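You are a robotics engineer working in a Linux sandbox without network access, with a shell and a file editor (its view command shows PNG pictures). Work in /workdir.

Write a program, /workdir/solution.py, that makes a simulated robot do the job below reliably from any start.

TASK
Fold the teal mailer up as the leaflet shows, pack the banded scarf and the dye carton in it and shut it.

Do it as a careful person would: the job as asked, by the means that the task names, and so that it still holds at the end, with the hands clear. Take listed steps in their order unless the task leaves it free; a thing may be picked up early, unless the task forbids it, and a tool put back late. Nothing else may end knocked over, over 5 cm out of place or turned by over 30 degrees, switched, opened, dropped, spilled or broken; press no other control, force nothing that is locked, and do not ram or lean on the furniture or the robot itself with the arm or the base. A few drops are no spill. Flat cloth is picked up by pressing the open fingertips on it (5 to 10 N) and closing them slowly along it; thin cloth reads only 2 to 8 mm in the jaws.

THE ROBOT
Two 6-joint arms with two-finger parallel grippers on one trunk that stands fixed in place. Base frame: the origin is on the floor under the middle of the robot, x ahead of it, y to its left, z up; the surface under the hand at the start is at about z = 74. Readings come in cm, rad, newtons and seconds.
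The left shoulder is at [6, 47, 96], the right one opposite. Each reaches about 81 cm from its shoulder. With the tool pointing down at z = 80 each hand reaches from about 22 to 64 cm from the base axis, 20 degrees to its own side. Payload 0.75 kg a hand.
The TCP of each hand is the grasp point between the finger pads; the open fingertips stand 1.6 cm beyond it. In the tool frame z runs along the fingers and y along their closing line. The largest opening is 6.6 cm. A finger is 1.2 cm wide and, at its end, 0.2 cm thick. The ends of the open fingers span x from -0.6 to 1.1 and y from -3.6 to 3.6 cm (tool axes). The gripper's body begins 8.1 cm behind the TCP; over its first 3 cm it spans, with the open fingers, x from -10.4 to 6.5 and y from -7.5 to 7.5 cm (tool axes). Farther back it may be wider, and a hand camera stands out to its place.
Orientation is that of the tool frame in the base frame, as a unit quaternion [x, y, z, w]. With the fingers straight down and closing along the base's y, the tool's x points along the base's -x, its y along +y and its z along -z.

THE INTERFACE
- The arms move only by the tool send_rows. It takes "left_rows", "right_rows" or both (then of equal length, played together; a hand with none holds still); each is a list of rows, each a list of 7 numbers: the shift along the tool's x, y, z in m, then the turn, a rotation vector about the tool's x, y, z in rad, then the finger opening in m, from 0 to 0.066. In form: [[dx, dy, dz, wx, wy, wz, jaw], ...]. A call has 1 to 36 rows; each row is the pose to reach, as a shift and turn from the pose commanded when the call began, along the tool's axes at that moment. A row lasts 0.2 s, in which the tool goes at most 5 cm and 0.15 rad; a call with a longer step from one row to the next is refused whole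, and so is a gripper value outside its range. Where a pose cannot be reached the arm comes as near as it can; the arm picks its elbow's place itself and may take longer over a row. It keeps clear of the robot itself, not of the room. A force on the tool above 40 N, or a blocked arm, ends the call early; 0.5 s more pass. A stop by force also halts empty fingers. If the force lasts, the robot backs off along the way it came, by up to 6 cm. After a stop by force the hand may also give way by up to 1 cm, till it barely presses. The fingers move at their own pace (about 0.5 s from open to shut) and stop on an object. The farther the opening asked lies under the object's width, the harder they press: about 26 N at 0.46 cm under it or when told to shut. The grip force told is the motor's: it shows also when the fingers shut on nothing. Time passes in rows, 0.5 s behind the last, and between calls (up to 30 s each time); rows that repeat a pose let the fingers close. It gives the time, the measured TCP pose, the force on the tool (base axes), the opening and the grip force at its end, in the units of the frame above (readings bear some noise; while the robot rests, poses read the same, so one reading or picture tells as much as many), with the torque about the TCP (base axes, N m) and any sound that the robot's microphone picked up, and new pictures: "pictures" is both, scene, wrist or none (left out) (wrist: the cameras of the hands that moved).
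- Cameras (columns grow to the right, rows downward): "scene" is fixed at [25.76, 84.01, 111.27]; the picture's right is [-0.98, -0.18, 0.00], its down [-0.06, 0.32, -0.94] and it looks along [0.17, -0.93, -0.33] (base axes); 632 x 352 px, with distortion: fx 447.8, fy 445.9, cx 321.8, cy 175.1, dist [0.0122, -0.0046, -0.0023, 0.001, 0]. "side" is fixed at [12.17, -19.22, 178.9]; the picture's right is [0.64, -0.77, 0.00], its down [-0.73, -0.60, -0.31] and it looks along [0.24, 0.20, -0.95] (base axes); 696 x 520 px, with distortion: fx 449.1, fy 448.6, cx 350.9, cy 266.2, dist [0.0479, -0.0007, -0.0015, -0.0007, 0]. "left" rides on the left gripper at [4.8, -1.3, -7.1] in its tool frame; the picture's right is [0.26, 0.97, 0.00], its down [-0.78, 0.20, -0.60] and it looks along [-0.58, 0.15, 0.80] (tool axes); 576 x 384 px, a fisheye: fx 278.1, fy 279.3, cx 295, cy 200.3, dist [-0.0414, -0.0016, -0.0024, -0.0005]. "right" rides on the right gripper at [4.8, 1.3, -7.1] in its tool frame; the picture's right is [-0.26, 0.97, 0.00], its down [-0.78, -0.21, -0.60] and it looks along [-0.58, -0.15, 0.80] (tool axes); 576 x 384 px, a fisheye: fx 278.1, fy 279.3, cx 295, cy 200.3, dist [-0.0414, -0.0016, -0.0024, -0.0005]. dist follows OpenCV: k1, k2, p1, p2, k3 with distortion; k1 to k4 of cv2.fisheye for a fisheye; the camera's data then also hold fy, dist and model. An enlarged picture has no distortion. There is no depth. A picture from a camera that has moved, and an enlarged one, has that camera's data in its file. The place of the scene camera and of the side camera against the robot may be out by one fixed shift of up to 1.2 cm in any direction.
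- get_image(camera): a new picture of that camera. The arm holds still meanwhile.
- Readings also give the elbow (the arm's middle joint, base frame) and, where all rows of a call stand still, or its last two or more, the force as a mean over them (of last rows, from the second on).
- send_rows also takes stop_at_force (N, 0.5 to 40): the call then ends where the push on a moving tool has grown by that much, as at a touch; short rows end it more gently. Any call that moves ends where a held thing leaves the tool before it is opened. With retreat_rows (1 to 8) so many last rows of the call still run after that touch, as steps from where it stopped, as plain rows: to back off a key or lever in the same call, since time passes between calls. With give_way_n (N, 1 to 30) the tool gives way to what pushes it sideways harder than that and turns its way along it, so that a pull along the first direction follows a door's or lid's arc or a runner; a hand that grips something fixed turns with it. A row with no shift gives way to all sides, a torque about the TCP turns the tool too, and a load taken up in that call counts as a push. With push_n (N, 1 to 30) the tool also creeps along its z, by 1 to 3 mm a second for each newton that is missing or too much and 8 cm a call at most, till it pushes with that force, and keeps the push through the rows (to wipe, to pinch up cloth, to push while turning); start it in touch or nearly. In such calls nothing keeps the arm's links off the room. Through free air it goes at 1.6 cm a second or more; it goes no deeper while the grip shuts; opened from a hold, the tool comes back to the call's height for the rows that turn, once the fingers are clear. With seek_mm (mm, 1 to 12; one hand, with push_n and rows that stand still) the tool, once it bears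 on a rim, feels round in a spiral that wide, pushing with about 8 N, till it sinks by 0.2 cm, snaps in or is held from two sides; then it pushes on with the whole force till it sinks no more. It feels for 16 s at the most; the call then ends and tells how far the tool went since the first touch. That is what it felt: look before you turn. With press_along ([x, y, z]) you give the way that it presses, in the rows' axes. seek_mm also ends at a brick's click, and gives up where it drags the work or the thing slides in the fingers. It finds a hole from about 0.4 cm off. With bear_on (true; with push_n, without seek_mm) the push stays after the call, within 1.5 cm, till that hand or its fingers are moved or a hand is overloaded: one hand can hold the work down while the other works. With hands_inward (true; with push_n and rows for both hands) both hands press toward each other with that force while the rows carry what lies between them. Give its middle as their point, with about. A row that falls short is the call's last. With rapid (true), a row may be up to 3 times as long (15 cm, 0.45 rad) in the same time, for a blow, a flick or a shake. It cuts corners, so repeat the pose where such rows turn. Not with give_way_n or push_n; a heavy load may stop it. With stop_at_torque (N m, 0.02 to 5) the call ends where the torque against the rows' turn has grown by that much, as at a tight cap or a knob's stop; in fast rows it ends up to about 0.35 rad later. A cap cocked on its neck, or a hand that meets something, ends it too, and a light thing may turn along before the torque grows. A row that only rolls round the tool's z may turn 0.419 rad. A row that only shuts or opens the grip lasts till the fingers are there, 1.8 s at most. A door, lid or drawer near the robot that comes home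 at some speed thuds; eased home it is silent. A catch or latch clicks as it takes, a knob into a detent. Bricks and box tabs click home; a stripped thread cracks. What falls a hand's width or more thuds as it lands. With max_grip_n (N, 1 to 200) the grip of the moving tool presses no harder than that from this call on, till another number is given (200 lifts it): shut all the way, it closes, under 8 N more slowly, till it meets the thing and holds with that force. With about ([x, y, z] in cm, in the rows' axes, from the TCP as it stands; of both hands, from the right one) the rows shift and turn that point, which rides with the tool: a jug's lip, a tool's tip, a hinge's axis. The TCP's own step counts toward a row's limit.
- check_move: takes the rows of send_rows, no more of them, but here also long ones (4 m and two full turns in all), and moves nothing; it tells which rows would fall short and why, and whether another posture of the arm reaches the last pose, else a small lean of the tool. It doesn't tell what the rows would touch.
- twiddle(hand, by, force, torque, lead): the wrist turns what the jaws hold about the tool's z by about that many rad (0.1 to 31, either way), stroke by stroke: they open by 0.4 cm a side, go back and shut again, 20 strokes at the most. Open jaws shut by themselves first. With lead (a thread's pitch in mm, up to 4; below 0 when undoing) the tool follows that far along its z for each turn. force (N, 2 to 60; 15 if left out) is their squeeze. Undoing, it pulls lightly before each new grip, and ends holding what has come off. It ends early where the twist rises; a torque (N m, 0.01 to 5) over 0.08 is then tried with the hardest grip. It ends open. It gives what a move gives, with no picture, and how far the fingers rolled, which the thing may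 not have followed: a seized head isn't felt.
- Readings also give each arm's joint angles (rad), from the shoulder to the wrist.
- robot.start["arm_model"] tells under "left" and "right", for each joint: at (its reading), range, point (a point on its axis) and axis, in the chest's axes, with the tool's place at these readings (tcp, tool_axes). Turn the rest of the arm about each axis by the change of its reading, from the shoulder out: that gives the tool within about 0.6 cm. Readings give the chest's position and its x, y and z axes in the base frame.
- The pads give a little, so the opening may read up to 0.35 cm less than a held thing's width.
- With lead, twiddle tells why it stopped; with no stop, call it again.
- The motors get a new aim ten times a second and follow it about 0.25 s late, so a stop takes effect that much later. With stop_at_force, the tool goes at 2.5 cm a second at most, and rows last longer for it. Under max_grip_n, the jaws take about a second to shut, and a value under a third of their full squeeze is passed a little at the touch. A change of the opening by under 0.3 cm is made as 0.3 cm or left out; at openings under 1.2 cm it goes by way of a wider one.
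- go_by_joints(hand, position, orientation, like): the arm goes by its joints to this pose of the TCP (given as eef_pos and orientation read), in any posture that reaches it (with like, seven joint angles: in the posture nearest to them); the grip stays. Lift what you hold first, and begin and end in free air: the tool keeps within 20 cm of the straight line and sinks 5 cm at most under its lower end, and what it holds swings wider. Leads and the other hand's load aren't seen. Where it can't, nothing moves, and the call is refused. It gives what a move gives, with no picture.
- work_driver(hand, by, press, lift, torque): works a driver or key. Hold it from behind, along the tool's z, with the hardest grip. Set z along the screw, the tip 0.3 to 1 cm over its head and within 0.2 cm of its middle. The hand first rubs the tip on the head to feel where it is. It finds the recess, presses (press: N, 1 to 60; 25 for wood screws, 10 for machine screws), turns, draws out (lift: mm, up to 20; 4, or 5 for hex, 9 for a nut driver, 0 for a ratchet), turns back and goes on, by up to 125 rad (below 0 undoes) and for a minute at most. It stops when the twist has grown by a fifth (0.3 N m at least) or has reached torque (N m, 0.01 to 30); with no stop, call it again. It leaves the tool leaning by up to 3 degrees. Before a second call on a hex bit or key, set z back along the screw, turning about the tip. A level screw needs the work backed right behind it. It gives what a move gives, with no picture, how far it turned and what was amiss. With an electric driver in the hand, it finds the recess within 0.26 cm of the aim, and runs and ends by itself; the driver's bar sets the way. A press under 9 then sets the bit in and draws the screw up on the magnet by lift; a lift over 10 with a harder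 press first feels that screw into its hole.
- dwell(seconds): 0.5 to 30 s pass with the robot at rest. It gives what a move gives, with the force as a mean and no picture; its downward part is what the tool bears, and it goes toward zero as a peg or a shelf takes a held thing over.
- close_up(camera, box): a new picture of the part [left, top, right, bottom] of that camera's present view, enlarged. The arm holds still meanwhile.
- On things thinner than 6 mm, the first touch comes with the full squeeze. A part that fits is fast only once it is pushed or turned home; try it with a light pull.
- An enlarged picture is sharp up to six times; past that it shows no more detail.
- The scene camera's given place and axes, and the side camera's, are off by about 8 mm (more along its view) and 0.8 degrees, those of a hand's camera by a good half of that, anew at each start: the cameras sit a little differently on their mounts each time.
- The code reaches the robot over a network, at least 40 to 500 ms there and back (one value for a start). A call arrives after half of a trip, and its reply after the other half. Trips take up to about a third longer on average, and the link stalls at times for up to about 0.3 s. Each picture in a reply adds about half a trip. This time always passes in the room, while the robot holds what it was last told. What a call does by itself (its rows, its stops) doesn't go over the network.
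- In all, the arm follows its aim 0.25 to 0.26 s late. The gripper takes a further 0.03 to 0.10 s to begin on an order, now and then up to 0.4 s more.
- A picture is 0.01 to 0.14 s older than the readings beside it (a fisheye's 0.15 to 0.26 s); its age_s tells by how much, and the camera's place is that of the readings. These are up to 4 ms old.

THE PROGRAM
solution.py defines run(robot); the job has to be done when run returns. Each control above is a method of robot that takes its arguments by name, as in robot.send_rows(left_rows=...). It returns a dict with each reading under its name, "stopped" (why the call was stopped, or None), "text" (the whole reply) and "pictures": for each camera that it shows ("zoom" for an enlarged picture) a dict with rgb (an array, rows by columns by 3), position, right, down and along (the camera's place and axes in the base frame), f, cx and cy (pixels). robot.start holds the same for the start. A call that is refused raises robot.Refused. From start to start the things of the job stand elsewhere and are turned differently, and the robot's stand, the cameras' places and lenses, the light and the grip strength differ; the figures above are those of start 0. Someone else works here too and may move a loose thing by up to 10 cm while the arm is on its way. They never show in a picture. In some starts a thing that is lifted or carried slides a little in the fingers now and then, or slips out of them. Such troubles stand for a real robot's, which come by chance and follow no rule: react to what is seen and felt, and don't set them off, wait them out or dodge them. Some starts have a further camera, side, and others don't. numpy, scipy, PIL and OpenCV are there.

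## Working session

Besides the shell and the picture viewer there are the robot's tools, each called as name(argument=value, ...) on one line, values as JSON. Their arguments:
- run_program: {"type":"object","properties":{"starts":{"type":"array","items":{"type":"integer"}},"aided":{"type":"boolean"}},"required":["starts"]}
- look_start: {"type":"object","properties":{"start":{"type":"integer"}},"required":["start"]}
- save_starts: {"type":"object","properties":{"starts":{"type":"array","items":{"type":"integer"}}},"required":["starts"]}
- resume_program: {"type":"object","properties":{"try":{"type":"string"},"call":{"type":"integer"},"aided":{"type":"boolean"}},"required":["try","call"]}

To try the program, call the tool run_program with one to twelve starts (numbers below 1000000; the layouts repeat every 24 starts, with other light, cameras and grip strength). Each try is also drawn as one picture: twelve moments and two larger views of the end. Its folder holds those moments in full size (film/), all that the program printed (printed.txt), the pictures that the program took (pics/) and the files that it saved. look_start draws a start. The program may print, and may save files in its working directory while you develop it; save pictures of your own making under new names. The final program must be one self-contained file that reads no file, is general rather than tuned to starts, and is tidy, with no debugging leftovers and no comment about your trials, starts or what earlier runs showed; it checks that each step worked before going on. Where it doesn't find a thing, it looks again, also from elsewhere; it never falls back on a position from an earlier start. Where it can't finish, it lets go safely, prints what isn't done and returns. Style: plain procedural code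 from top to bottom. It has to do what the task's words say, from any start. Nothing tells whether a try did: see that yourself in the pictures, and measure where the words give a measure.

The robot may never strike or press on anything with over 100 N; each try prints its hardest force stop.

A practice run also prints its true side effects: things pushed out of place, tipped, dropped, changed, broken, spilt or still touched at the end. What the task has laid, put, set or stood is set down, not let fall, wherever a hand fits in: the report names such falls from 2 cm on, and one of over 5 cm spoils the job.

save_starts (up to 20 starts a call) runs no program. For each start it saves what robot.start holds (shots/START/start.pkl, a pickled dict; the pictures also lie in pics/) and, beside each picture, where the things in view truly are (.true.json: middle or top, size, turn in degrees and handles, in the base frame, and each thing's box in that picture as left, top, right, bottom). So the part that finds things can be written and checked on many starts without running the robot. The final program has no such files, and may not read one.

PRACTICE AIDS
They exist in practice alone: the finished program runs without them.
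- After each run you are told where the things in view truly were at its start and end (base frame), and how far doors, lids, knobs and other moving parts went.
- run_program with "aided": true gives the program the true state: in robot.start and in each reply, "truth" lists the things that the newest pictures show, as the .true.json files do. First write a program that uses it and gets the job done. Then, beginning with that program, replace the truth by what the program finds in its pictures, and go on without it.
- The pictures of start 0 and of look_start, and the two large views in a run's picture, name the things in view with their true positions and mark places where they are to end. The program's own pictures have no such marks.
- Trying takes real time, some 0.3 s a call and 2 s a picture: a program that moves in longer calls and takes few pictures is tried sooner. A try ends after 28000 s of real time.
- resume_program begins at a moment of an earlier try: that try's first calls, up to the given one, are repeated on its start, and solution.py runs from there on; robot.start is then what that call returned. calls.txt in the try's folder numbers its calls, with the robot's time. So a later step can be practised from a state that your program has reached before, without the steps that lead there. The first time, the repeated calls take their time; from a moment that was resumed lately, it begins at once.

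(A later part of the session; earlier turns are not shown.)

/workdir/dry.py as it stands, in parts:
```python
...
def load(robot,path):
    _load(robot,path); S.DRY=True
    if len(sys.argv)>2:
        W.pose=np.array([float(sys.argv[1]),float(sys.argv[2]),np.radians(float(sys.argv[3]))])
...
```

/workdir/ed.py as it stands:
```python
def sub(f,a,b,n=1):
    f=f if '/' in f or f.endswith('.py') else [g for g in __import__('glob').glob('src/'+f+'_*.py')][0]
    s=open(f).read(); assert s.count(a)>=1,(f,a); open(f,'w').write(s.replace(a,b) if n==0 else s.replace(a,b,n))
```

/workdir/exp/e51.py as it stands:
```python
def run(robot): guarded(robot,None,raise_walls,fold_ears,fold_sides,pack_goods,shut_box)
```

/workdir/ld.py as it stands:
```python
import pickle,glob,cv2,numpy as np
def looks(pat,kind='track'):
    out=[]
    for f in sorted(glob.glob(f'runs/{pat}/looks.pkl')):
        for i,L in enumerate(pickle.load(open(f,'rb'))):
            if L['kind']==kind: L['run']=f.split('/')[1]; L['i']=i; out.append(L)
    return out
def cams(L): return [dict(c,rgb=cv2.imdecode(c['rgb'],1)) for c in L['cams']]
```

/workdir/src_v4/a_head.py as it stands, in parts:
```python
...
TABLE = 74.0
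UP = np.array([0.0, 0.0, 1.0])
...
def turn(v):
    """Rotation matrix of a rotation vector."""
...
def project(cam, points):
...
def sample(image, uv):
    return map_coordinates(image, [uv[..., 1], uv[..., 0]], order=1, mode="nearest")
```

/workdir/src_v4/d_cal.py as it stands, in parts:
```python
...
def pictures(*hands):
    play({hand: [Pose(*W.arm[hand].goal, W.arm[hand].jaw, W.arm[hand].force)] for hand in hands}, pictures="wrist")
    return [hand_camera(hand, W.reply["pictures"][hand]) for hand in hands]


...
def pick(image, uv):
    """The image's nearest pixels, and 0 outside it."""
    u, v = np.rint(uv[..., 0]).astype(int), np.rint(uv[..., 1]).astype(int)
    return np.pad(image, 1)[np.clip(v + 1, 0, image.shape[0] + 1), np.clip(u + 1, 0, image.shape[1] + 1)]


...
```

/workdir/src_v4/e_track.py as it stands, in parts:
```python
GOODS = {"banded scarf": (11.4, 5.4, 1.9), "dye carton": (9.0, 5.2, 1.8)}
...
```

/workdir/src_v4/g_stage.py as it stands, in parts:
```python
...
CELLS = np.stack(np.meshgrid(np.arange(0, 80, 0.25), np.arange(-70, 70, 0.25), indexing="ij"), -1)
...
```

View /workdir/pics/things.png

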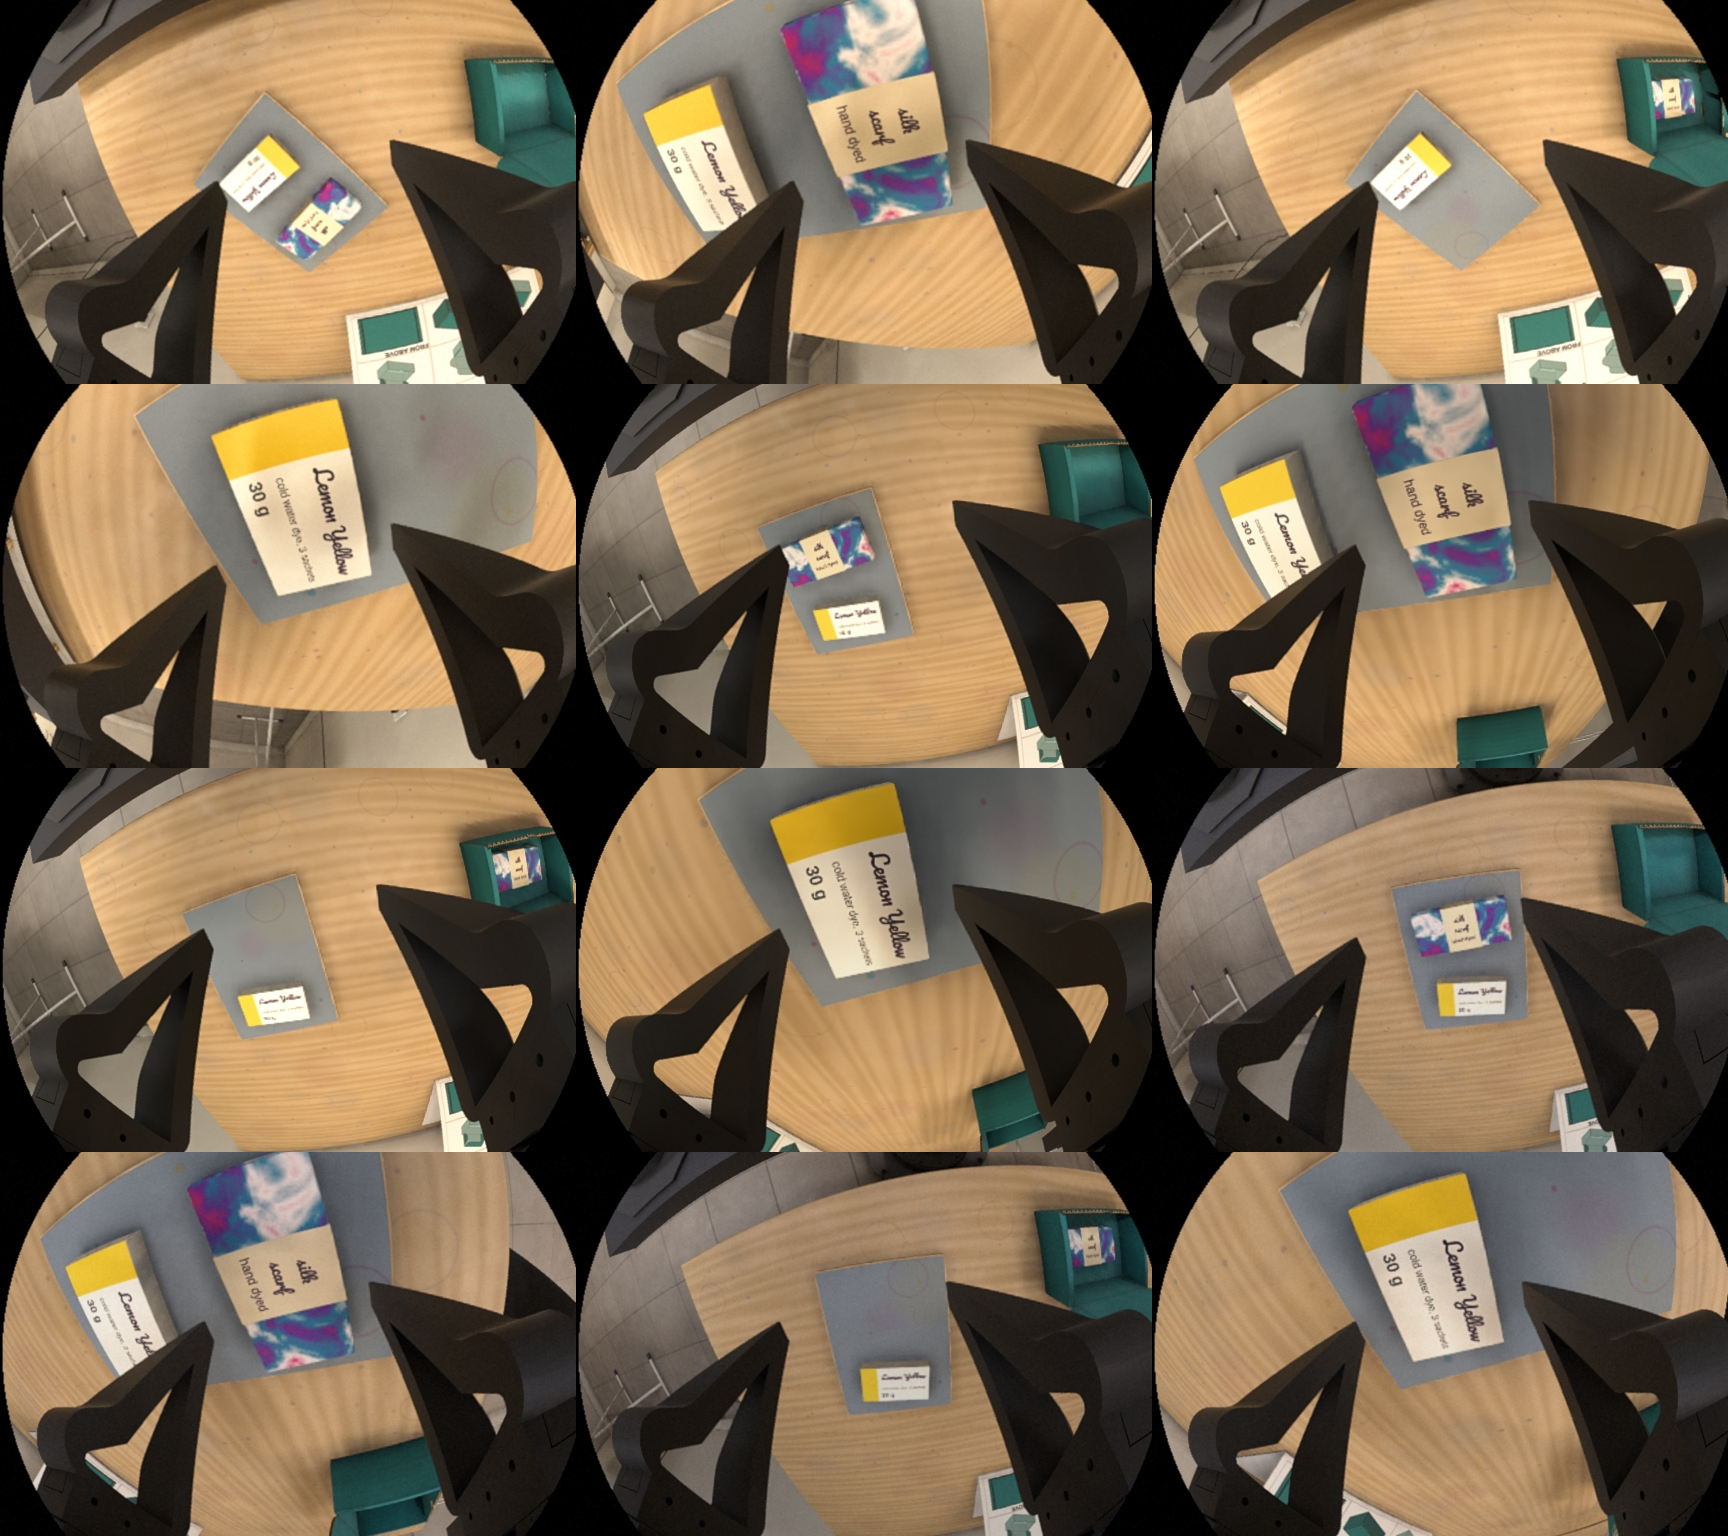

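```bash
cd /workdir && cp -r src src_v5 && python3 - <<'E'
import ld,cv2,numpy as np,pickle
import importlib.util,subprocess
subprocess.run('cat src/[a-w]_*.py > /tmp/S.py',shell=True)
import sys; sys.path.insert(0,'/tmp'); import S
Ls=ld.looks('072_start*','thing')
ims=[]
for L in Ls:
    if L['near'] is None: continue
    c=ld.cams(L)[0]; t=L['truth'][L['name']]; a=np.radians(t['yaw'])
    u,v=np.meshgrid(np.arange(-8,8,0.04),np.arange(-5,5,0.04))
    P=np.dstack([t['centre'][0]+u*np.cos(a)-v*np.sin(a),t['centre'][1]+u*np.sin(a)+v*np.cos(a),0*u+t['foot_top_z'][1]])
    im=S.pick(c['rgb'][...,0],S.project(c,P)); im=np.dstack([S.pick(c['rgb'][...,k],S.project(c,P)) for k in (2,1,0)]).copy()
    l,w,h=S.GOODS[L['name']]
    cv2.rectangle(im,(int(200-l/2*25),int(125-w/2*25)),(int(200+l/2*25),int(125+w/2*25)),(0,255,0),1)
    for k in range(-7,8): cv2.line(im,(200+25*k,240),(200+25*k,250),(0,0,255),1)
    ims.append(im[::-1])
cv2.imwrite('pics/things2.png',np.vstack([np.hstack(ims[i:i+4]) for i in range(0,8,4)]))
T=pickle.load(open('truth0.pkl','rb')); print(type(T)); 
k=list(T)[0] if isinstance(T,dict) else 0
print([ (n if isinstance(n,str) else n['name']) for n in T[k]])
E
```

```text
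<class 'list'>
['teal mailer', 'banded scarf', 'teal mailer inside', 'dye carton', 'goods board', 'teal mailer back wall', 'teal mailer right outer wall', 'teal mailer right back ear', 'teal mailer front wall', 'teal mailer right wall top', 'teal mailer right front ear', 'teal mailer left outer wall', 'teal mailer left back ear', 'teal mailer lid', 'teal mailer right lid wing', 'teal mailer right inner wall']
```

View /workdir/pics/things2.png

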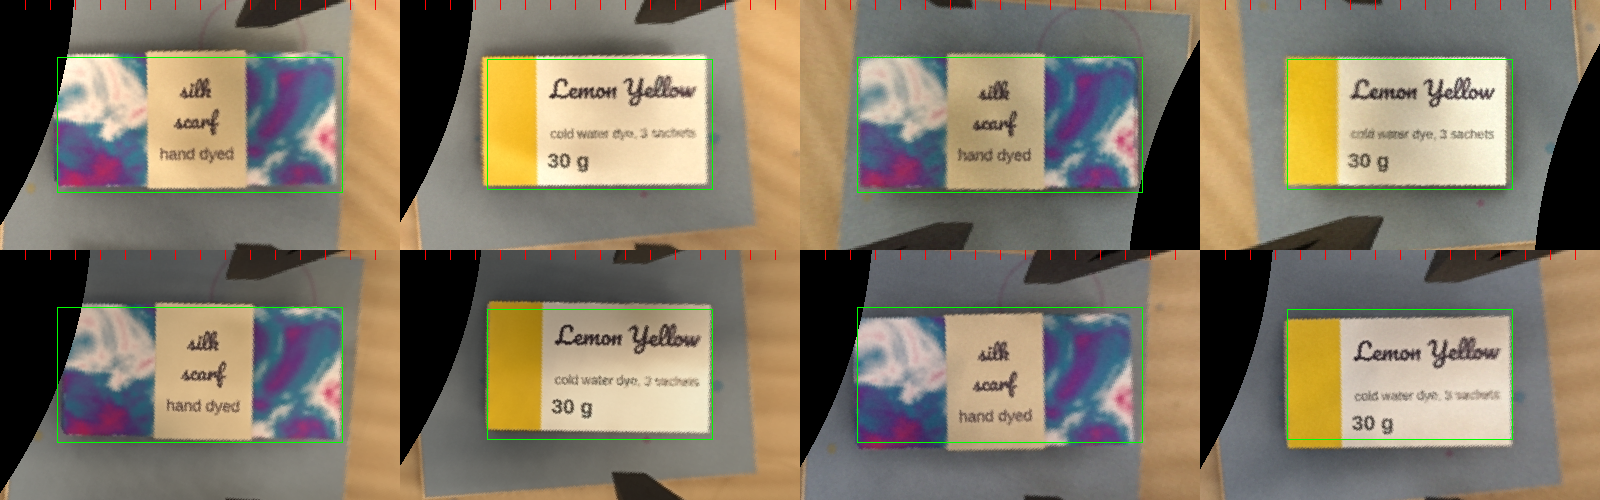

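```bash
cd /workdir && python3 - <<'E'
from ed import sub
sub('e','''

GOODS = {"banded scarf": (11.4, 5.4, 1.9), "dye carton": (9.0, 5.2, 1.8)}
GRIP_DEPTH = 1.2
''','''

''')
sub('a','from scipy.optimize import least_squares, lsq_linear','from scipy.optimize import least_squares, lsq_linear, minimize')
E
cat > src/h_find.py <<'E'
# ---------------------------------------------------------------- finding the goods
# A thing's place is the middle of its top face and the way of its length: x, y, z, yaw.

Goods = namedtuple("Goods", "name length width height pale")      # pale: where, along its length, its top is pale
SCARF = Goods("banded scarf", 11.3, 5.3, 1.9, (-1.97, 1.97))
CARTON = Goods("dye carton", 9.0, 5.2, 1.8, (-2.3, 4.5))


def markings(goods, cam):
    """Which pixels show the scarf's blue and purple or the carton's yellow, and how pale each pixel is."""
    r, g, b = cv2.split(cv2.GaussianBlur(cam["rgb"].astype(np.float32), (0, 0), 0.8))
    if goods is SCARF:
        return (b > 1.3 * g) & (b - np.minimum(r, g) > 30), b / 200
    return (b < 0.42 * g) & (0.95 * g < r) & (r < 1.5 * g) & (g > 90), b / 200


def search_thing(goods, cams):
    """The place on the table at which the pictures best show the thing's markings, and how well they do."""
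    cells = np.dstack([CELLS[60:260], np.full(CELLS[60:260].shape[:2], TABLE + 2.5)])
    coloured, pale = np.float32(np.max([[pick(image, project(cam, cells)) for image in markings(goods, cam)] for cam in cams], 0))
    dx, dy = np.mgrid[-30:31, -30:31] / 4
    found = []
    for yaw in np.radians(np.arange(0, 360, 10)):
        u, v = dx * np.cos(yaw) + dy * np.sin(yaw), dy * np.cos(yaw) - dx * np.sin(yaw)
        beyond = np.maximum(np.abs(u) - goods.length / 2, np.abs(v) - goods.width / 2)
        on_pale = (goods.pale[0] < u) & (u < goods.pale[1])
        ends, middle, ring = (zone / zone.sum() for zone in ((beyond < 0) & ~on_pale, (beyond < 0) & on_pale, (0 < beyond) & (beyond < 1)))
        match = cv2.filter2D(coloured, -1, ends - middle - ring)
        score = match * (1 + cv2.filter2D(pale, -1, middle - ring))
        found.append((score.max(), *cells.reshape(-1, 3)[score.argmax()], yaw))
    return np.array(max(found)[1:]), max(found)[0]


def fit_thing(goods, cams, place):
    """Moves the place until the outline of the thing's top, and that of its pale part, lie on edges in the pictures."""
    lines = [(u, v, 1, 0) for u in {-goods.length / 2, *goods.pale, goods.length / 2} for v in np.linspace(-2.3, 2.3, 15)]
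    lines += [(u * goods.length, s * goods.width / 2, 0, 1) for s in (-1, 1) for u in np.linspace(-0.47, 0.47, 30)]
    points, normals = (np.insert(a, 2, 0, 1) for a in np.hsplit(np.array(lines), 2))
    points = points + np.multiply.outer([[0.07, 0.2, 0.45], [-0.07, -0.2, -0.45]], normals)
    images = [cv2.split(cv2.GaussianBlur(cam["rgb"].astype(np.float32), (0, 0), 1.0)) for cam in cams]

    def cost(x):
        total = 0
        for cam, channels in zip(cams, images):
            uv = project(cam, points @ turn(x[3] * UP).T + x[:3])
            step = np.linalg.norm([np.subtract(*sample(channel, uv)) for channel in channels], axis=0)
            total -= np.mean(np.tanh(step / 70), axis=1) @ [2, 1, 1]
        return total + 0.01 * (x[2] - place[2]) ** 2
    starts = [place + [dx, dy, 0, 0] for dx, dy in ((0, 0), (0.5, 0.5), (0.5, -0.5), (-0.5, 0.5), (-0.5, -0.5))]
    return min((minimize(cost, x, method="Nelder-Mead", options=dict(
        initial_simplex=np.vstack([x, x + np.diag([0.4, 0.4, 0.6, 0.08])]), xatol=0.01, fatol=1e-3)) for x in starts),
        key=lambda fit: fit.fun).x


def find_thing(goods, cams):
    """The thing's place, or None if the pictures do not show it."""
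    place, score = search_thing(goods, cams)
    if score < 0.2:
        return None
    return fit_thing(goods, [cam for cam in cams if pick(markings(goods, cam)[1], project(cam, place[:3])) > 0.3] or cams, place)


E
mv src/h_pack.py src/i_pack.py
cat > tf.py <<'E'
import ld,cv2,numpy as np,subprocess,sys,time
subprocess.run('cat src/[a-w]_*.py > /tmp/S.py',shell=True)
sys.path.insert(0,'/tmp'); import S
np.set_printoptions(precision=2,suppress=True,linewidth=200)
pat=sys.argv[1]
for kind in sys.argv[2:]:
  for L in ld.looks(pat,kind):
    if kind=='track' and (len(L['cams'])<2 or not ('pack' in L['where'] or L['i']%9==0)): continue
    cams=ld.cams(L); o=f"{L['run']} {L['i']} {kind} {L.get('near') is not None}"
    for G in (S.SCARF,S.CARTON):
        t0=time.time(); p0,sc=S.search_thing(G,cams); p=S.find_thing(G,cams); t=L['truth'].get(G.name)
        o+=f" | {G.name[:3]} {sc:.2f}"
        if p is not None and t:
            e=p-[*t['centre'][:2],t['foot_top_z'][1],np.radians(t['yaw'])]; e[3]=(np.degrees(e[3])+90)%180-90; o+=f" {e}"
        elif p is not None: o+=f" NOTRUTH {p}"
        elif t: o+=' miss'
    print(o,f'{time.time()-t0:.1f}s')
E
python3 tf.py "072_start*" thing survey
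```

```text
072_start15 34 thing False | ban 0.44 [-0.11  0.42  0.12  0.78] | dye 1.14 [-0.06  0.5   0.32  0.52] 0.6s
072_start15 35 thing True | ban 0.38 [0.03 0.29 0.06 0.36] | dye 1.27 [ 0.05  0.2  -0.01  0.22] 0.6s
072_start15 38 thing False | ban 0.26 [-0.23  0.63 -0.18  0.4 ] | dye 1.14 [-0.01  0.46  0.32  0.68] 0.6s
072_start15 39 thing True | ban 0.00 miss | dye 1.20 [ 0.03  0.27 -0.05  0.44] 0.6s
072_start16 33 thing False | ban 0.48 [-0.03 -0.26 -0.13  0.2 ] | dye 0.07 miss 0.5s
072_start16 34 thing True | ban 0.42 [ 0.1  -0.19 -0.06  0.03] | dye 0.18 miss 0.5s
072_start16 36 thing False | ban 0.44 [ 0.03 -0.4   0.34  0.2 ] | dye 0.12 miss 0.5s
072_start16 37 thing True | ban 0.00 miss | dye 1.13 [ 0.15 -0.32 -0.22 -0.06] 0.6s
072_start20 33 thing False | ban 0.44 [-0.58  0.29  0.3  -0.51] | dye 1.13 [-0.61  0.07  0.27 -1.03] 0.6s
072_start20 34 thing True | ban 0.41 [-0.13  0.12 -0.08 -1.08] | dye 1.29 [ 0.02  0.01 -0.16 -1.29] 0.6s
072_start20 36 thing False | ban 0.35 [-0.16 -0.62  0.67 -0.08] | dye 1.14 [-0.56  0.07  0.27 -0.82] 0.6s
072_start20 37 thing True | ban 0.00 miss | dye 1.23 [-0.27 -0.01 -0.13 -0.86] 0.6s
072_start7 33 thing False | ban 0.53 [ 0.13 -0.03 -0.11  1.09] | dye 1.05 [0.13 0.05 0.   0.75] 0.6s
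072_start7 34 thing True | ban 0.51 [ 0.3  -0.18 -0.14  1.01] | dye 1.23 [ 0.53 -0.06 -0.21  0.49] 0.6s
072_start7 36 thing False | ban 0.42 [-0.21  0.01  0.07  0.66] | dye 1.03 [0.18 0.06 0.14 0.82] 0.6s
072_start7 37 thing True | ban 0.00 miss | dye 1.27 [ 0.31 -0.13 -0.04  0.7 ] 0.6s
072_start0 0 survey False | ban 0.51 [-0.43  0.41  0.03  2.05] | dye 1.17 [-0.21  0.4  -0.18  0.9 ] 0.7s
072_start15 0 survey False | ban 0.49 [ 0.44  0.11 -0.27  0.49] | dye 1.03 [ 0.48  0.03 -0.5   0.68] 0.8s
072_start16 0 survey False | ban 0.53 [-0.17 -0.14 -0.07  0.23] | dye 1.22 [-0.07 -0.03  0.03 -0.12] 0.7s
072_start20 0 survey False | ban 0.47 [-0.23  0.18 -0.39 -0.24] | dye 1.15 [-0.17  0.01 -0.21 -0.98] 0.7s
072_start3 0 survey False | ban 0.51 [ 0.45  0.1  -0.12  0.07] | dye 0.00 miss 0.6s
072_start7 0 survey False | ban 0.57 [ 0.31  0.19 -0.16  1.56] | dye 1.10 [ 0.26  0.35 -0.02  1.17] 0.7s
```

```bash
cd /workdir && python3 tf.py "072_start*" track | grep -v "0.0[0-9] miss | dye 0.0[0-9] miss" | tail -32; python3 - <<'E'
import ld,cv2,numpy as np
L=ld.looks('072_start3','survey')[0]; ims=[c['rgb'][...,::-1] for c in ld.cams(L)]
print(L['truth']['dye carton'])
M=[x for x in ld.looks('072_start7') if 'pack' in x['where'] and len(x['cams'])==2]
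for x in M[-1:]: ims+=[c['rgb'][...,::-1] for c in ld.cams(x)]
cv2.imwrite('pics/things.png',np.vstack([np.hstack(ims[i:i+3]) for i in (0,3)]))
import pickle
T=pickle.load(open('truth0.pkl','rb'))
for i,t in enumerate(T):
    t={x['name']:x for x in t} if isinstance(t,list) else t
    print(i,[(t[n]['centre'][:2],t[n]['yaw']) for n in ('banded scarf','dye carton') if n in t])
E
```

```text
072_start0 18 track False | ban 0.14 miss | dye 0.00 miss 0.6s
072_start15 9 track False | ban 0.10 miss | dye 0.00 miss 0.6s
072_start15 27 track False | ban 0.11 miss | dye 0.00 miss 0.6s
072_start15 33 track False | ban 0.15 miss | dye 0.00 miss 0.6s
072_start15 36 track False | ban 0.38 [-0.13  0.1  -0.12  0.93] | dye 0.00 miss 0.6s
072_start15 37 track False | ban 0.42 [-0.12  0.32 -0.03  0.93] | dye 0.00 miss 0.6s
072_start15 40 track False | ban 0.01 miss | dye 1.29 [-0.07  0.21 -0.01  0.27] 0.7s
072_start15 54 track False | ban 0.00 miss | dye 0.44 [-2.02  0.9  -1.24 -7.51] 0.7s
072_start16 9 track False | ban 0.18 miss | dye 0.00 miss 0.6s
072_start16 27 track False | ban 0.31 [-0.24  1.51  0.58 -0.53] | dye 1.17 [ 0.36 -0.36 -0.08 -0.25] 0.7s
072_start16 32 track False | ban 0.26 [-0.33  0.87  0.17  0.66] | dye 1.09 [ 0.42 -0.24 -0.    0.18] 0.7s
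072_start16 35 track False | ban 0.63 [ 0.35 -0.3  -0.12  0.36] | dye 1.07 [ 0.4  -0.22 -0.1   0.25] 0.7s
072_start16 38 track False | ban 0.00 miss | dye 1.17 [ 0.41 -0.24 -0.07  0.06] 0.8s
072_start20 35 track False | ban 0.53 [0.   0.21 0.01 0.23] | dye 0.00 miss 0.6s
072_start20 38 track False | ban 0.02 miss | dye 1.41 [-0.19  1.11 -0.92  0.25] 0.7s
072_start20 45 track False | ban 0.01 miss | dye 1.29 [-0.15  1.13 -0.98  1.68] 0.7s
072_start3 18 track False | ban 0.33 [-0.7   0.47  1.13  0.32] | dye 0.00 miss 0.6s
072_start3 27 track False | ban 0.27 [-0.23  4.05  0.3  11.75] | dye 0.00 miss 0.6s
072_start7 9 track False | ban 0.20 miss | dye 0.00 miss 0.6s
072_start7 27 track False | ban 0.21 [0.16 0.95 0.15 2.17] | dye 0.00 miss 0.6s
072_start7 32 track False | ban 0.19 miss | dye 0.00 miss 0.6s
072_start7 35 track False | ban 0.61 [ 0.01 -0.06 -0.13  0.9 ] | dye 0.00 miss 0.6s
072_start7 38 track False | ban 0.03 miss | dye 1.40 [ 0.03  0.67 -0.8   1.17] 0.7s
{'name': 'dye carton', 'centre': [54.9, -16.7, 75.8], 'size': [9.0, 5.2, 1.8], 'yaw': 171.0, 'tilt': 0, 'foot_top_z': [74.9, 76.7]}
0 [([43.2, -38.2], 147.0), ([49.1, -30.1], 138.0)]
1 [([44.2, -24.2], 74.0), ([53.6, -27.6], 65.0)]
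2 [([54.0, -32.6], -104.0), ([44.6, -29.4], -113.0)]
3 [([54.2, -26.7], 180.0), ([54.9, -16.7], 171.0)]
4 [([41.1, -19.9], -131.0), ([34.1, -12.9], -140.0)]
5 [([33.3, -20.6], 21.0), ([36.3, -30.1], 12.0)]
6 [([35.8, -23.2], 53.0), ([43.4, -29.8], 44.0)]
7 [([40.0, -25.9], 88.0), ([49.9, -26.9], 79.0)]
8 [([52.0, -34.2], -87.0), ([42.0, -34.0], -96.0)]
9 [([42.2, -25.4], -152.0), ([38.1, -16.2], -161.0)]
10 [([57.0, -16.2], -71.0), ([47.4, -18.8], -80.0)]
11 [([49.0, -19.1], -169.0), ([47.7, -9.2], -178.0)]
12 [([39.9, -28.7], 24.0), ([43.3, -38.1], 15.0)]
13 [([35.2, -39.4], -157.0), ([31.9, -29.9], -166.0)]
14 [([37.9, -35.6], 159.0), ([42.1, -26.5], 150.0)]
15 [([48.2, -27.9], -53.0), ([39.8, -33.4], -62.0)]
16 [([39.1, -20.8], 149.0), ([44.8, -12.7], 140.0)]
17 [([52.4, -25.6], 3.0), ([52.2, -35.6], -6.0)]
18 [([41.8, -39.6], -99.0), ([32.1, -37.4], -108.0)]
19 [([40.8, -25.7], 113.0), ([50.2, -22.4], 104.0)]
20 [([40.5, -34.2], 97.0), ([50.5, -33.7], 88.0)]
21 [([40.9, -29.1], 39.0), ([46.6, -37.3], 30.0)]
22 [([45.4, -20.6], -4.0), ([43.9, -30.5], -13.0)]
23 [([33.1, -24.2], 83.0), ([42.9, -26.2], 74.0)]
```

View /workdir/pics/things.png

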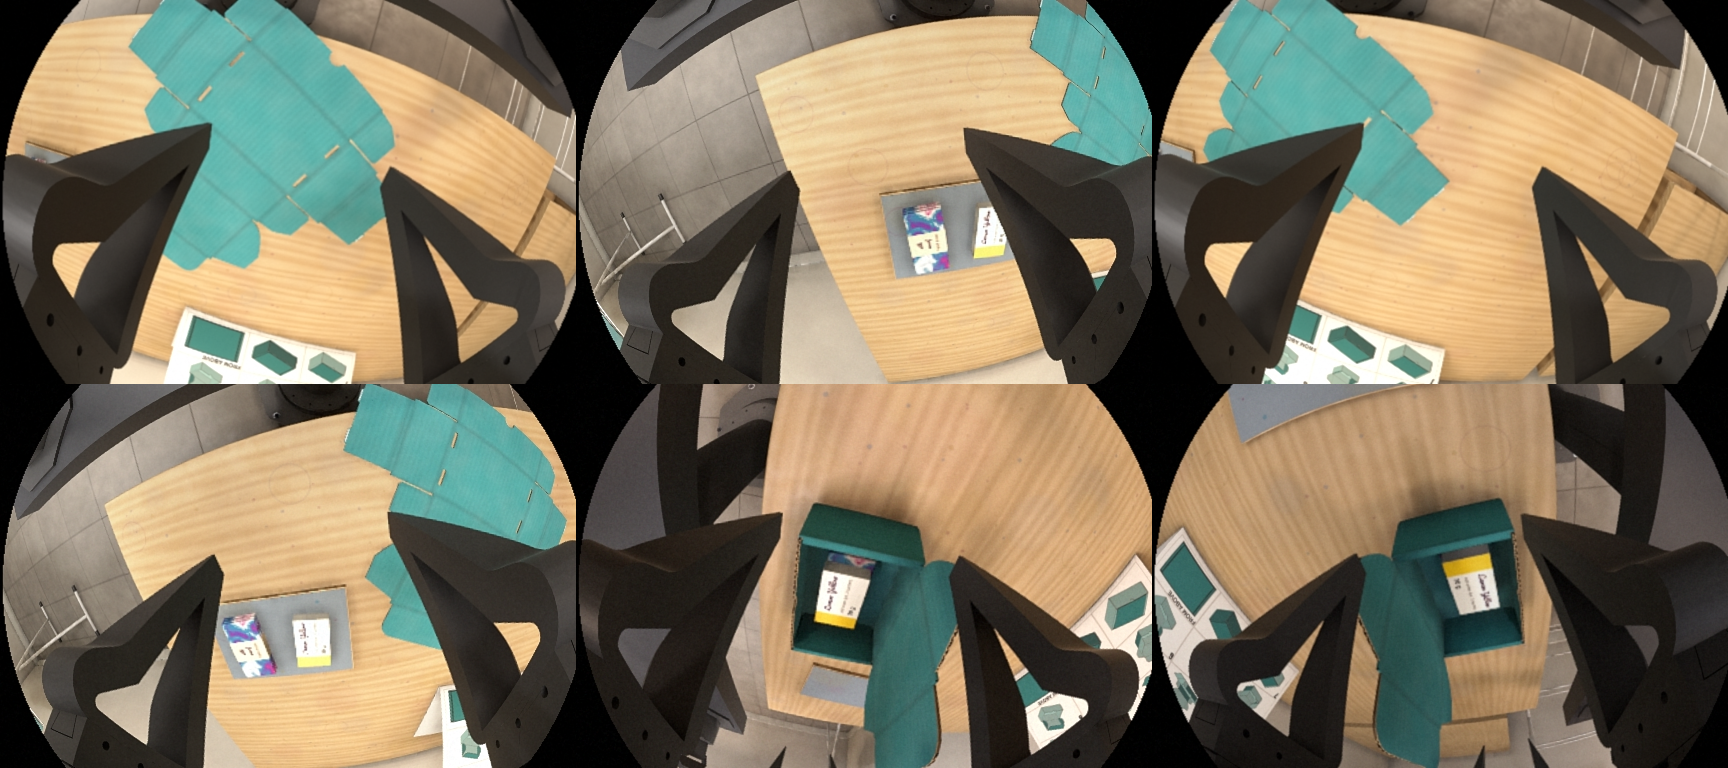

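```bash
cd /workdir && python3 - <<'E'
from ed import sub
sub('h','return (b < 0.42 * g) & (0.95 * g < r) & (r < 1.5 * g) & (g > 90), b / 200','return (r + b < 1.67 * g) & (r > 0.95 * g) & (g > 70), b / 200')
E
python3 tf.py "072_start3" survey; python3 - <<'E'
import ld,cv2,numpy as np,sys
sys.path.insert(0,'/tmp'); import S
worst={}
for kind in('track','survey','thing'):
  for L in ld.looks('07[012]_start*',kind)[::2 if kind=='track' else 1]:
    cams=ld.cams(L)
    for G in (S.SCARF,S.CARTON):
        p,sc=S.search_thing(G,cams); t=L['truth'].get(G.name)
        d=np.hypot(*(p[:2]-t['centre'][:2])) if t else 99
        if d>5 and sc>0.08: print(L['run'],L['i'],G.name,round(sc,2),p.round(1),round(d))
E
```

```text
072_start3 0 survey False | ban 0.51 [ 0.45  0.1  -0.12  0.07] | dye 1.17 [ 0.52  0.09  0.04 -0.26] 0.8s
070_start4 4 dye carton 0.81 [38.8 -9.5 76.5  0.5] 6
070_start4 10 dye carton 0.36 [ 40.2 -10.2  76.5   0. ] 7
070_start4 12 dye carton 0.17 [ 40.5 -10.8  76.5   0. ] 7
071_start11 12 dye carton 0.98 [55.  -9.5 76.5  0. ] 7
071_start3 7 banded scarf 0.2 [ 60.8 -27.8  76.5   5.1] 7
072_start0 6 banded scarf 0.1 [ 49.  -40.8  76.5   4.9] 6
072_start15 10 dye carton 0.68 [ 42.5 -28.5  76.5   0.3] 6
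072_start15 12 dye carton 0.61 [ 43.  -29.5  76.5   0. ] 5
072_start15 14 dye carton 0.6 [ 42.8 -28.   76.5   0.3] 6
072_start16 23 dye carton 0.8 [ 50.5 -17.2  76.5   5.6] 7
072_start16 45 dye carton 0.5 [45.8 14.5 76.5  1.6] 7
072_start16 47 dye carton 0.43 [46.5 14.5 76.5  1.6] 7
072_start7 5 banded scarf 0.14 [ 43.5 -20.   76.5   4.2] 7
072_start7 11 dye carton 0.19 [ 45.  -29.   76.5   3.1] 5
072_start7 35 dye carton 0.16 [ 45.2 -28.8  76.5   3.1] 5
072_start16 33 dye carton 0.13 [ 50.2 -17.5  76.5   0. ] 7
072_start16 36 dye carton 0.22 [ 45.2 -20.   76.5   4.7] 7
```

```bash
cd /workdir && grep -h "left the tool" runs/0[67]*/printed.txt | cut -c1-260 | sort | uniq | head -5; grep -h "left the tool" runs/07*/calls.txt | head -3 | cut -c1-300; cat t3.py; cat dry.py | head -80
```

```text
[649]   TEXT fold_sides/latch_side/roll_side stopped in row 9 (right hand): the held thing left the tool; the commanded pose is now the measured one
[682]   TEXT fold_sides/latch_side/roll_side stopped in row 9 (right hand): the held thing left the tool; the commanded pose is now the measured one
[844]   TEXT fold_sides/latch_side/roll_side stopped in row 9 (left hand): the held thing left the tool; the commanded pose is now the measured one
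import feas,chk,lay,pickle,numpy as np,cv2,sys,traceback
S=feas.S; W=S.W; T=pickle.load(open('truth0.pkl','rb'))
def board(t):
    if 'goods board' in t: return t['goods board']
    a,b=t['banded scarf'],t['dye carton']; return dict(centre=(np.array(a['centre'])+b['centre'])/2,yaw=a['yaw']-4,size=[16,22])
def bs(yaw,reach): return S.best_stage(yaw,np.vstack([S.footprint(),[(reach,y,0) for y in range(-7,8)],[(reach-3,y,0) for y in range(-12,13)]]))
def show(tag):
    print('  ',tag,feas.brief({'':list(feas.NOTES)})); feas.NOTES.clear()
for i in map(int,sys.argv[1:]) if sys.argv[1:] else range(24):
    t=T[i]; p=lay.mpose(t); chk.setup(S,i,(*p[:2],np.degrees(p[2]))); W.angle=dict.fromkeys(S.PANELS,0.0); W.reply=feas.reply()
    things=np.zeros(S.CELLS.shape[:2],'u1'); cv2.fillPoly(things,[np.int32(4*(lay.rect(board(t))-S.CELLS[0,0]))[:,::-1].copy()],1); things[66*4:,55*4:105*4]=1
    W.room=(cv2.distanceTransform(1-things,cv2.DIST_L2,5)-cv2.distanceTransform(things,cv2.DIST_L2,5))/4
    ps=lambda p:f"({p[0]:.1f},{p[1]:.1f},{np.degrees(p[2]):.0f})"; o=[f'{i} {ps(p)} c{S.crowding(S.footprint(),p):.1f}']
    S._drag=getattr(S,'_drag',S.drag_blank)
    def drag(g):
        c=max(S.crowding(S.footprint(),q) for q in np.linspace(W.pose,g,12)[1:]); o.append(f'>{ps(g)} c{c:.1f}'); S._drag(g)
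    S.drag_blank=drag
    try: S.stage(-90,24,(1,1.2,0.06))
    except S.Stuck as e: o.append('STUCK '+' '.join(f'{f.name}:{f.lineno}' for f in traceback.extract_tb(sys.exc_info()[2])))
    W.angle.update({k:90 for k in S.PANELS if 'ear' in k or k in('front','back')}); W.angle.update(feas.sides('right',41,0,19)); g1=bs(-90,12.5)
    W.angle.update(feas.sides('right',90,87,93)); g2=bs(-80,10); W.angle.update(feas.sides('left',90,87,93)); W.pose=bs(-88,10)
    print(*o,feas.brief({'':list(feas.NOTES)}),'|',ps(g1),ps(g2),ps(W.pose),end=''); feas.NOTES.clear()
    for n,fl in (('banded scarf',0.3),('dye carton',2.2)):
        S.find_thing=lambda n,near=None: np.array([*t[n]['centre'][:2],76.8,np.radians(t[n]['yaw'])])
        try: S.look(*S.HANDS); S.pack(n,fl)
        except S.Stuck: print(' STUCK',' '.join(f'{f.name}:{f.lineno}' for f in traceback.extract_tb(sys.exc_info()[2])),end='')
        print(' ',feas.brief({n[0]:list(feas.NOTES)}),end=''); feas.NOTES.clear()
    print(flush=True)
"""dry run of solution.py: python3 dry.py STATE [x y yaw]; prints IK trouble and clearances of free moves"""
import sys, pickle, numpy as np, types, os, traceback
from scipy.spatial.transform import Rotation
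import chk
src=open('/workdir/solution.py').read(); S=types.ModuleType('S'); exec(compile(src,'solution.py','exec'),S.__dict__)
W=S.W
class Fake:
    class Refused(Exception): pass
    t=0
    def rep(s):
        r={'stopped':None,'clock':s.t,'pictures':{},'text':''}
        for h,a in W.arm.items():
            p,R=S.forward(a,a.q)[:2]; r.update({h+'_eef_pos':p.tolist(),h+'_orientation':Rotation.from_matrix(R).as_quat().tolist(),h+'_joint angles':np.insert(a.q,2,0).tolist(),h+'_force':[0,0,0],h+'_grip_width':a.jaw,h+'_finger_force':3})
        return r
    start=property(rep)
    def get_image(s,**k): return s.rep()
    go_by_joints=close_up=get_image
    def dwell(s,seconds): s.t+=seconds; return s.rep()
F=Fake()
def play(paths,speed=3.0,spin=0.11,hold=0,free=False,**k):
    where=' '.join(f'{f.name}:{f.lineno}' for f in traceback.extract_stack()[:-1] if f.filename=='solution.py' and f.name not in('run','fly'))
    plans={}
    for h,p in paths.items():
        try:
            plans[h]=S.motor_rows(W.arm[h],S.densify(W.arm[h],p,speed,spin)); g=plans[h][-1][2][1]; e=np.degrees(S.turn_of(p[-1].rot.T@g))
            if np.linalg.norm(e)>3: print(where,h,'gives tilt %.0f twist %.0f'%(np.hypot(*e[:2]),e[2]))
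        except S.Stuck: print(where,h,'UNREACHABLE'); raise
    n=max(map(len,plans.values())); F.t+=(n+hold)*0.2+0.8; worst={}
    for i in range(n):
        for h,rows in plans.items():
            a=W.arm[h]; a.command,a.jaw,a.goal,a.force,q,a.way=rows[min(i,len(rows)-1)]; dq=np.degrees(abs(q-a.offset-a.q).max()); a.q=q-a.offset; qd=np.degrees(q)
            for key,v in (('dq',-dq if dq>22 else None),('q5',qd[4] if not 14<qd[4]<118 else None),('q4',-abs(qd[3]) if abs(qd[3])>166 else None)):
                if v is not None: worst[h[0]+' '+key]=min(v,worst.get(h[0]+' '+key,999))
        if i%2 and i<n-1: continue
        for h in plans:
            a=W.arm[h]; o=W.arm['left' if h=='right' else 'right']
            for it in filter(None,chk.report(S,(*a.goal,a.jaw),W.angle,(*o.goal,o.jaw),lim=1.0,flim=0.2).split(', ')):
                key,v=it.split()
                if free or 'HAND' in key or 'bench' in key or 'table' in key: worst[h[0]+' '+key]=min(float(v),worst.get(h[0]+' '+key,99))
    if worst: print(where,'::',', '.join(f'{k} {v:.1f}' for k,v in worst.items()))
    W.reply=F.rep(); return W.reply
S.play=play; S.see=S.say=S.look=S.save_state=S.fw=lambda *a,**k:None
_load=S.load_state
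def load(robot,path):
    _load(robot,path); S.DRY=True
    if len(sys.argv)>2:
        W.pose=np.array([float(sys.argv[1]),float(sys.argv[2]),np.radians(float(sys.argv[3]))])
S.load_state=load
os.makedirs('/tmp/dry',exist_ok=True); os.chdir('/tmp/dry')
try: S.run(F)
except S.Stuck: traceback.print_exc(limit=-5)
print('time',round(F.t))
```

```bash
cd /workdir && cat feas.py chk.py
```

```text
"""dry run of the ops at a stage pose: python3 feas.py x y yaw [c]  (c: clearances)"""
import sys, pickle, numpy as np, types, glob, traceback, chk
from scipy.spatial.transform import Rotation
S=types.ModuleType('S'); exec(compile(''.join(open(f).read() for f in sorted(glob.glob('/workdir/src/[a-w]_*.py'))),'sol','exec'),S.__dict__); W=S.W
S.short=lambda n:''.join(w[0] for w in n.split()) if ' ' in n else n
CLEAR=False; NOTES=[]; T=[0]
def reply():
    r={'stopped':None,'text':''}
    for h,a in W.arm.items(): r.update({h+'_finger_force':3,h+'_grip_width':a.jaw or 5.3})
    return r
def play(paths,speed=3.0,spin=0.11,hold=0,free=False,**k):
    where=' '.join(f'{f.name}:{f.lineno}' for f in traceback.extract_stack()[:-1] if f.filename=='sol' and f.name not in('fly','go'))
    plans={}; worst={}
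    for h,p in paths.items():
        plans[h]=S.motor_rows(W.arm[h],S.densify(W.arm[h],p,*((speed,spin) if CLEAR else (4,0.25)))); g=plans[h][-1][2][1]; e=np.degrees(S.turn_of(p[-1].rot.T@g))
        if np.hypot(*e[:2])>2: worst[h[0]+' tilt']=np.hypot(*e[:2])
        if abs(e[2])>3: worst[h[0]+' twist']=abs(e[2])
    n=max(map(len,plans.values())); T[0]+=(n+hold)*0.2+0.8
    for i in range(n):
        for h,rows in plans.items():
            a=W.arm[h]; a.command,a.jaw,a.goal,a.force,q,a.way=rows[min(i,len(rows)-1)]; dq=np.degrees(abs(q-a.q).max()); a.q=q
            if dq>(25 if CLEAR else 50): worst[h[0]+' dq']=dq
            if not CLEAR:
                v=np.vstack([b[::9] for b in chk.BODY.values()])@a.goal[1].T+a.goal[0]; b=np.hypot(np.maximum(v[:,0]-18,0),np.maximum(v[:,2]-83,0)).min()
                if b<1.5: worst[h[0]+' bench']=min(b,worst.get(h[0]+' bench',9))
        if not CLEAR or i%2 and i<n-1: continue
        for h in plans:
            a=W.arm[h]; o=W.arm[S.OTHER[h]]
            for it in filter(None,chk.report(S,(*a.goal,a.jaw),W.angle,(*o.goal,o.jaw),lim=1.0,flim=0.2).split(', ')):
                key,v=it.split()
                if free or 'HAND' in key or 'bench' in key or 'table' in key: worst[h[0]+' '+key]=min(float(v),worst.get(h[0]+' '+key,99))
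    if worst: NOTES.append((where,worst))
    W.reply=reply()
S.play=play; S.track=S.wait=S.pictures=S.anchor=lambda *a,**k:None
def sides(h,o,t,i): return {h+' outer':o,h+' top':t,h+' inner':i}
OPS=[('le b',S.loosen_ear,('back',),{'left back ear':14}),('rw b',S.raise_wall,('back',),{'back':52,'left back ear':8}),
 ('le f',S.loosen_ear,('front',),{'left front ear':14}),('rw f',S.raise_wall,('front',),{'front':45,'left front ear':8}),
 ('cf',S.crease_front_wall,(),{'front':88}),('cb',S.crease_back_wall,(),{'back':88}),
 ('lbe',S.fold_ear,('left','back'),{'left back ear':90,'back':78}),('lfe',S.fold_ear,('left','front'),{'left front ear':90,'front':78}),
 ('rbe',S.fold_ear,('right','back'),{'right back ear':90}),('rfe',S.fold_ear,('right','front'),{'right front ear':90}),
 ('str',S.straighten_walls,(),{'back':90,'front':90}),('rl',S.lift_side,('right',),sides('right',41,0,19)),('rs',S.latch_side,('right',),sides('right',90,87,93)),('ll',S.lift_side,('left',),sides('left',41,0,19)),('ls',S.latch_side,('left',),sides('left',90,87,93)),
 ('rwg',S.fold_wing,('right',),{'right wing':90}),('lwg',S.fold_wing,('left',),{'left wing':90}),('tuck',S.fold_tuck,(),{'tuck':56}),('lid',S.shut_lid,(),{'lid':90,'tuck':90})]
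def run(pose,only=None):
    chk.setup(S,7,pose); W.angle=dict.fromkeys(S.PANELS,0.0); out={}
    for name,f,args,after in OPS:
        if not only or name in only:
            NOTES.clear()
            try:
                for h in S.HANDS: a=W.arm[h]; p=S.home(h); a.q=S.posture(a,p)[0]; a.goal=S.tool_pose(h); a.jaw=6.6; a.force=np.zeros(3)
                f(*args); W.angle.update(after); S.fly(**{h:[S.home(h)] for h in S.HANDS})
            except S.Stuck: NOTES.append((' '.join(f'{f.name}:{f.lineno}' for f in traceback.extract_tb(sys.exc_info()[2]) if f.filename=='sol'),{'STUCK':99}))
            out[name]=list(NOTES)
        W.angle.update(after)
    return out
def brief(out):
    o=[]
    for n,notes in out.items():
        w={}
        for _,d in notes:
            for k,v in d.items(): w[k]=(min if 'bench' in k else max)(v,w.get(k,v))
        if w: o.append(n+'['+','.join(f"{k.replace(' ','')}{v:.0f}" for k,v in w.items())+']')
    return ' '.join(o)
if __name__=='__main__':
    CLEAR=True; out=run([float(v) for v in sys.argv[1:4]],sys.argv[4:])
    for n,notes in out.items():
        for where,w in notes: print(n,'|',where,'::',', '.join(f'{k} {v:.1f}' for k,v in w.items()))
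    print('time',round(T[0]))
"""offline clearance + IK checker"""
import numpy as np, cv2, pickle, types, glob
from scipy.spatial import cKDTree
def load(extra=''):
    S=types.ModuleType('S'); exec(''.join(open(f).read() for f in sorted(glob.glob('/workdir/src/*.py')))+extra,S.__dict__); return S
def loft(secs,step=0.45):
    P=[]
    for (z0,*a),(z1,*b) in zip(secs,secs[1:]):
        for t in np.linspace(0,1,int(abs(z1-z0)/step)+2):
            x0,x1,y0,y1=np.array(a)*(1-t)+np.array(b)*t; z=z0+(z1-z0)*t
            xs=np.linspace(x0,x1,int((x1-x0)/step)+2); ys=np.linspace(y0,y1,int((y1-y0)/step)+2)
            P+=[(x,y,z) for i,x in enumerate(xs) for j,y in enumerate(ys) if t in(0,1) or i in(0,len(xs)-1) or j in(0,len(ys)-1)]
    return np.array(P)
FING=loft([(1.6,-0.11,0.87,0,0.21),(-2.3,-1.5,1.66,0.38,1.87),(-3.6,-2.0,2.9,0.5,2.3),(-4.9,-2.5,2.9,0.6,2.4),(-5.4,-1.9,2.0,0.65,2.3),(-8.1,-1.9,2.0,0.9,2.2)],0.35)
BODY={'rail':loft([(-8.1,-2.4,3.2,-7.3,7.3),(-10,-2.4,3.2,-7.3,7.3)],0.6),'motor':loft([(-10,-2.8,2.5,-2.2,2.2),(-21,-2.8,2.5,-2.5,2.5)],0.8),
 'housing':loft([(-9.0,-10.2,-7,-2.6,2.6),(-11,-10.4,-4.5,-2.6,2.6),(-13.5,-7,-2.8,-2.6,2.6)],0.7),'cam':loft([(-6.4,4.6,6.5,-2.3,2.3),(-8.6,3.2,6.5,-2.3,2.3)],0.6)}
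def parts(p,R,jaw,f=None):
    d={k:v@R.T+p for k,v in BODY.items()}
    for s in (1,-1): d['f+' if s>0 else 'f-']=((FING+[0,jaw/2,0])*[1,s,1])@R.T+p
    return d
_SDF={}
def sdf(S,name):
    if name not in _SDF:
        m=np.zeros((1000,1000),'u1'); cv2.fillPoly(m,[np.round((np.array(S.PANELS[name][3])+50)*10).astype('i4')],1)
        _SDF[name]=(cv2.distanceTransform(1-m,cv2.DIST_L2,0)-cv2.distanceTransform(m,cv2.DIST_L2,0))/10
    return _SDF[name]
def panel_dist(S,pts,name,fr):
    R,t=fr[name]; q=(pts-t)@R; ij=np.clip(np.round((q[:,:2]+50)*10).astype(int),0,999); d=sdf(S,name)[ij[:,1],ij[:,0]]; h=np.abs(q[:,2]-0.15)-0.15
    return np.where((d<0)&(h<0),np.maximum(d,h),np.hypot(np.maximum(d,0),np.maximum(h,0))).min()
def report(S,pose,angle,other=None,lim=0.8,flim=0.25):
    P=parts(*pose); fr=S.panel_frames(angle); out=[]
    for k,v in P.items():
        m=S.in_mailer(v); L=flim if k[0]=='f' else lim
        if m[:,2].min()<L and k[0]!='f': out.append(f'{k}/table {m[:,2].min():.1f}')
        b=np.hypot(np.maximum(v[:,0]-18,0),np.maximum(v[:,2]-83,0)).min()
        if b<2.5: out.append(f'{k}/bench {b:.1f}')
        for n in S.PANELS:
            d=panel_dist(S,m,n,fr)
            if d<L: out.append(f'{k}/{S.short(n)} {d:.1f}')
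    if other is not None:
        d=cKDTree(np.vstack(list(parts(*other).values()))).query(np.vstack(list(P.values()))[::3])[0].min()
        if d<4: out.append(f'HAND {d:.1f}')
    return ', '.join(out)
def draw(S,poses,angle,views=((0,89),(200,25),(-90,0),(180,0)),sc=7,size=(330,260),centre=(0,3,5)):
    fr=S.panel_frames(angle); ims=[]
    for az,el in views:
        az,el=np.radians([az if el<89 else -90,el]); e=np.array([np.cos(az)*np.cos(el),np.sin(az)*np.cos(el),np.sin(el)]); r=S.unit(np.cross([0,0,1],e)); u=np.cross(e,r)
        pr=lambda X:np.round(np.c_[size[0]/2+sc*(X-centre)@r,size[1]/2-sc*(X-centre)@u]).astype('i4')
        im=np.full((size[1],size[0],3),255,'u1')
        for pose in poses:
            for k,v in parts(*pose).items(): cv2.polylines(im,[cv2.convexHull(pr(S.in_mailer(v)))],True,(0,0,200) if k[0]=='f' else (90,90,90))
        for n,(R,t) in fr.items():
            o=np.array(S.PANELS[n][3]); cv2.polylines(im,[pr(np.c_[o,np.full(len(o),0.15)]@R.T+t)],True,(150,130,0))
        ims.append(im)
    return np.hstack(ims)
def setup(S,start=7,pose=(34,17,-90)):
    st=pickle.load(open(f'/workdir/shots/{start}/start.pkl','rb'))
    for h in S.HANDS: S.W.arm[h]=S.make_arm(st,h); S.W.arm[h].q=S.inverse(S.W.arm[h],np.array([36,-S.SIDE[h]*22,96.]),np.diag([-1.,1,-1]),S.W.arm[h].q)[0]; S.W.arm[h].goal=S.tool_pose(h)
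    S.W.pose=np.array([pose[0],pose[1],np.radians(pose[2])])
def walk(S,h,items,other=None,quiet=False):
    arm=S.W.arm[h]
    for tag,pose,angle in items:
        m5=9;dq=0;em=0
        for p,R,j,_ in S.densify(arm,[pose],2,0.1):
            q,e=S.inverse(arm,p,R,arm.q); dq=max(dq,abs(q-arm.q).max()); m5=min(m5,abs(q[4])); arm.q=q; em=max(em,e)
        arm.goal=pose[:2]; arm.jaw=pose[2]
        print(f'{h[0]} {tag:8s}',np.degrees(q).round().astype(int),f'q5>{np.degrees(m5):.0f} dq {np.degrees(dq):.0f}',f'MISS {em:.1f}' if em>0.05 else '',report(S,pose,angle,other))
```

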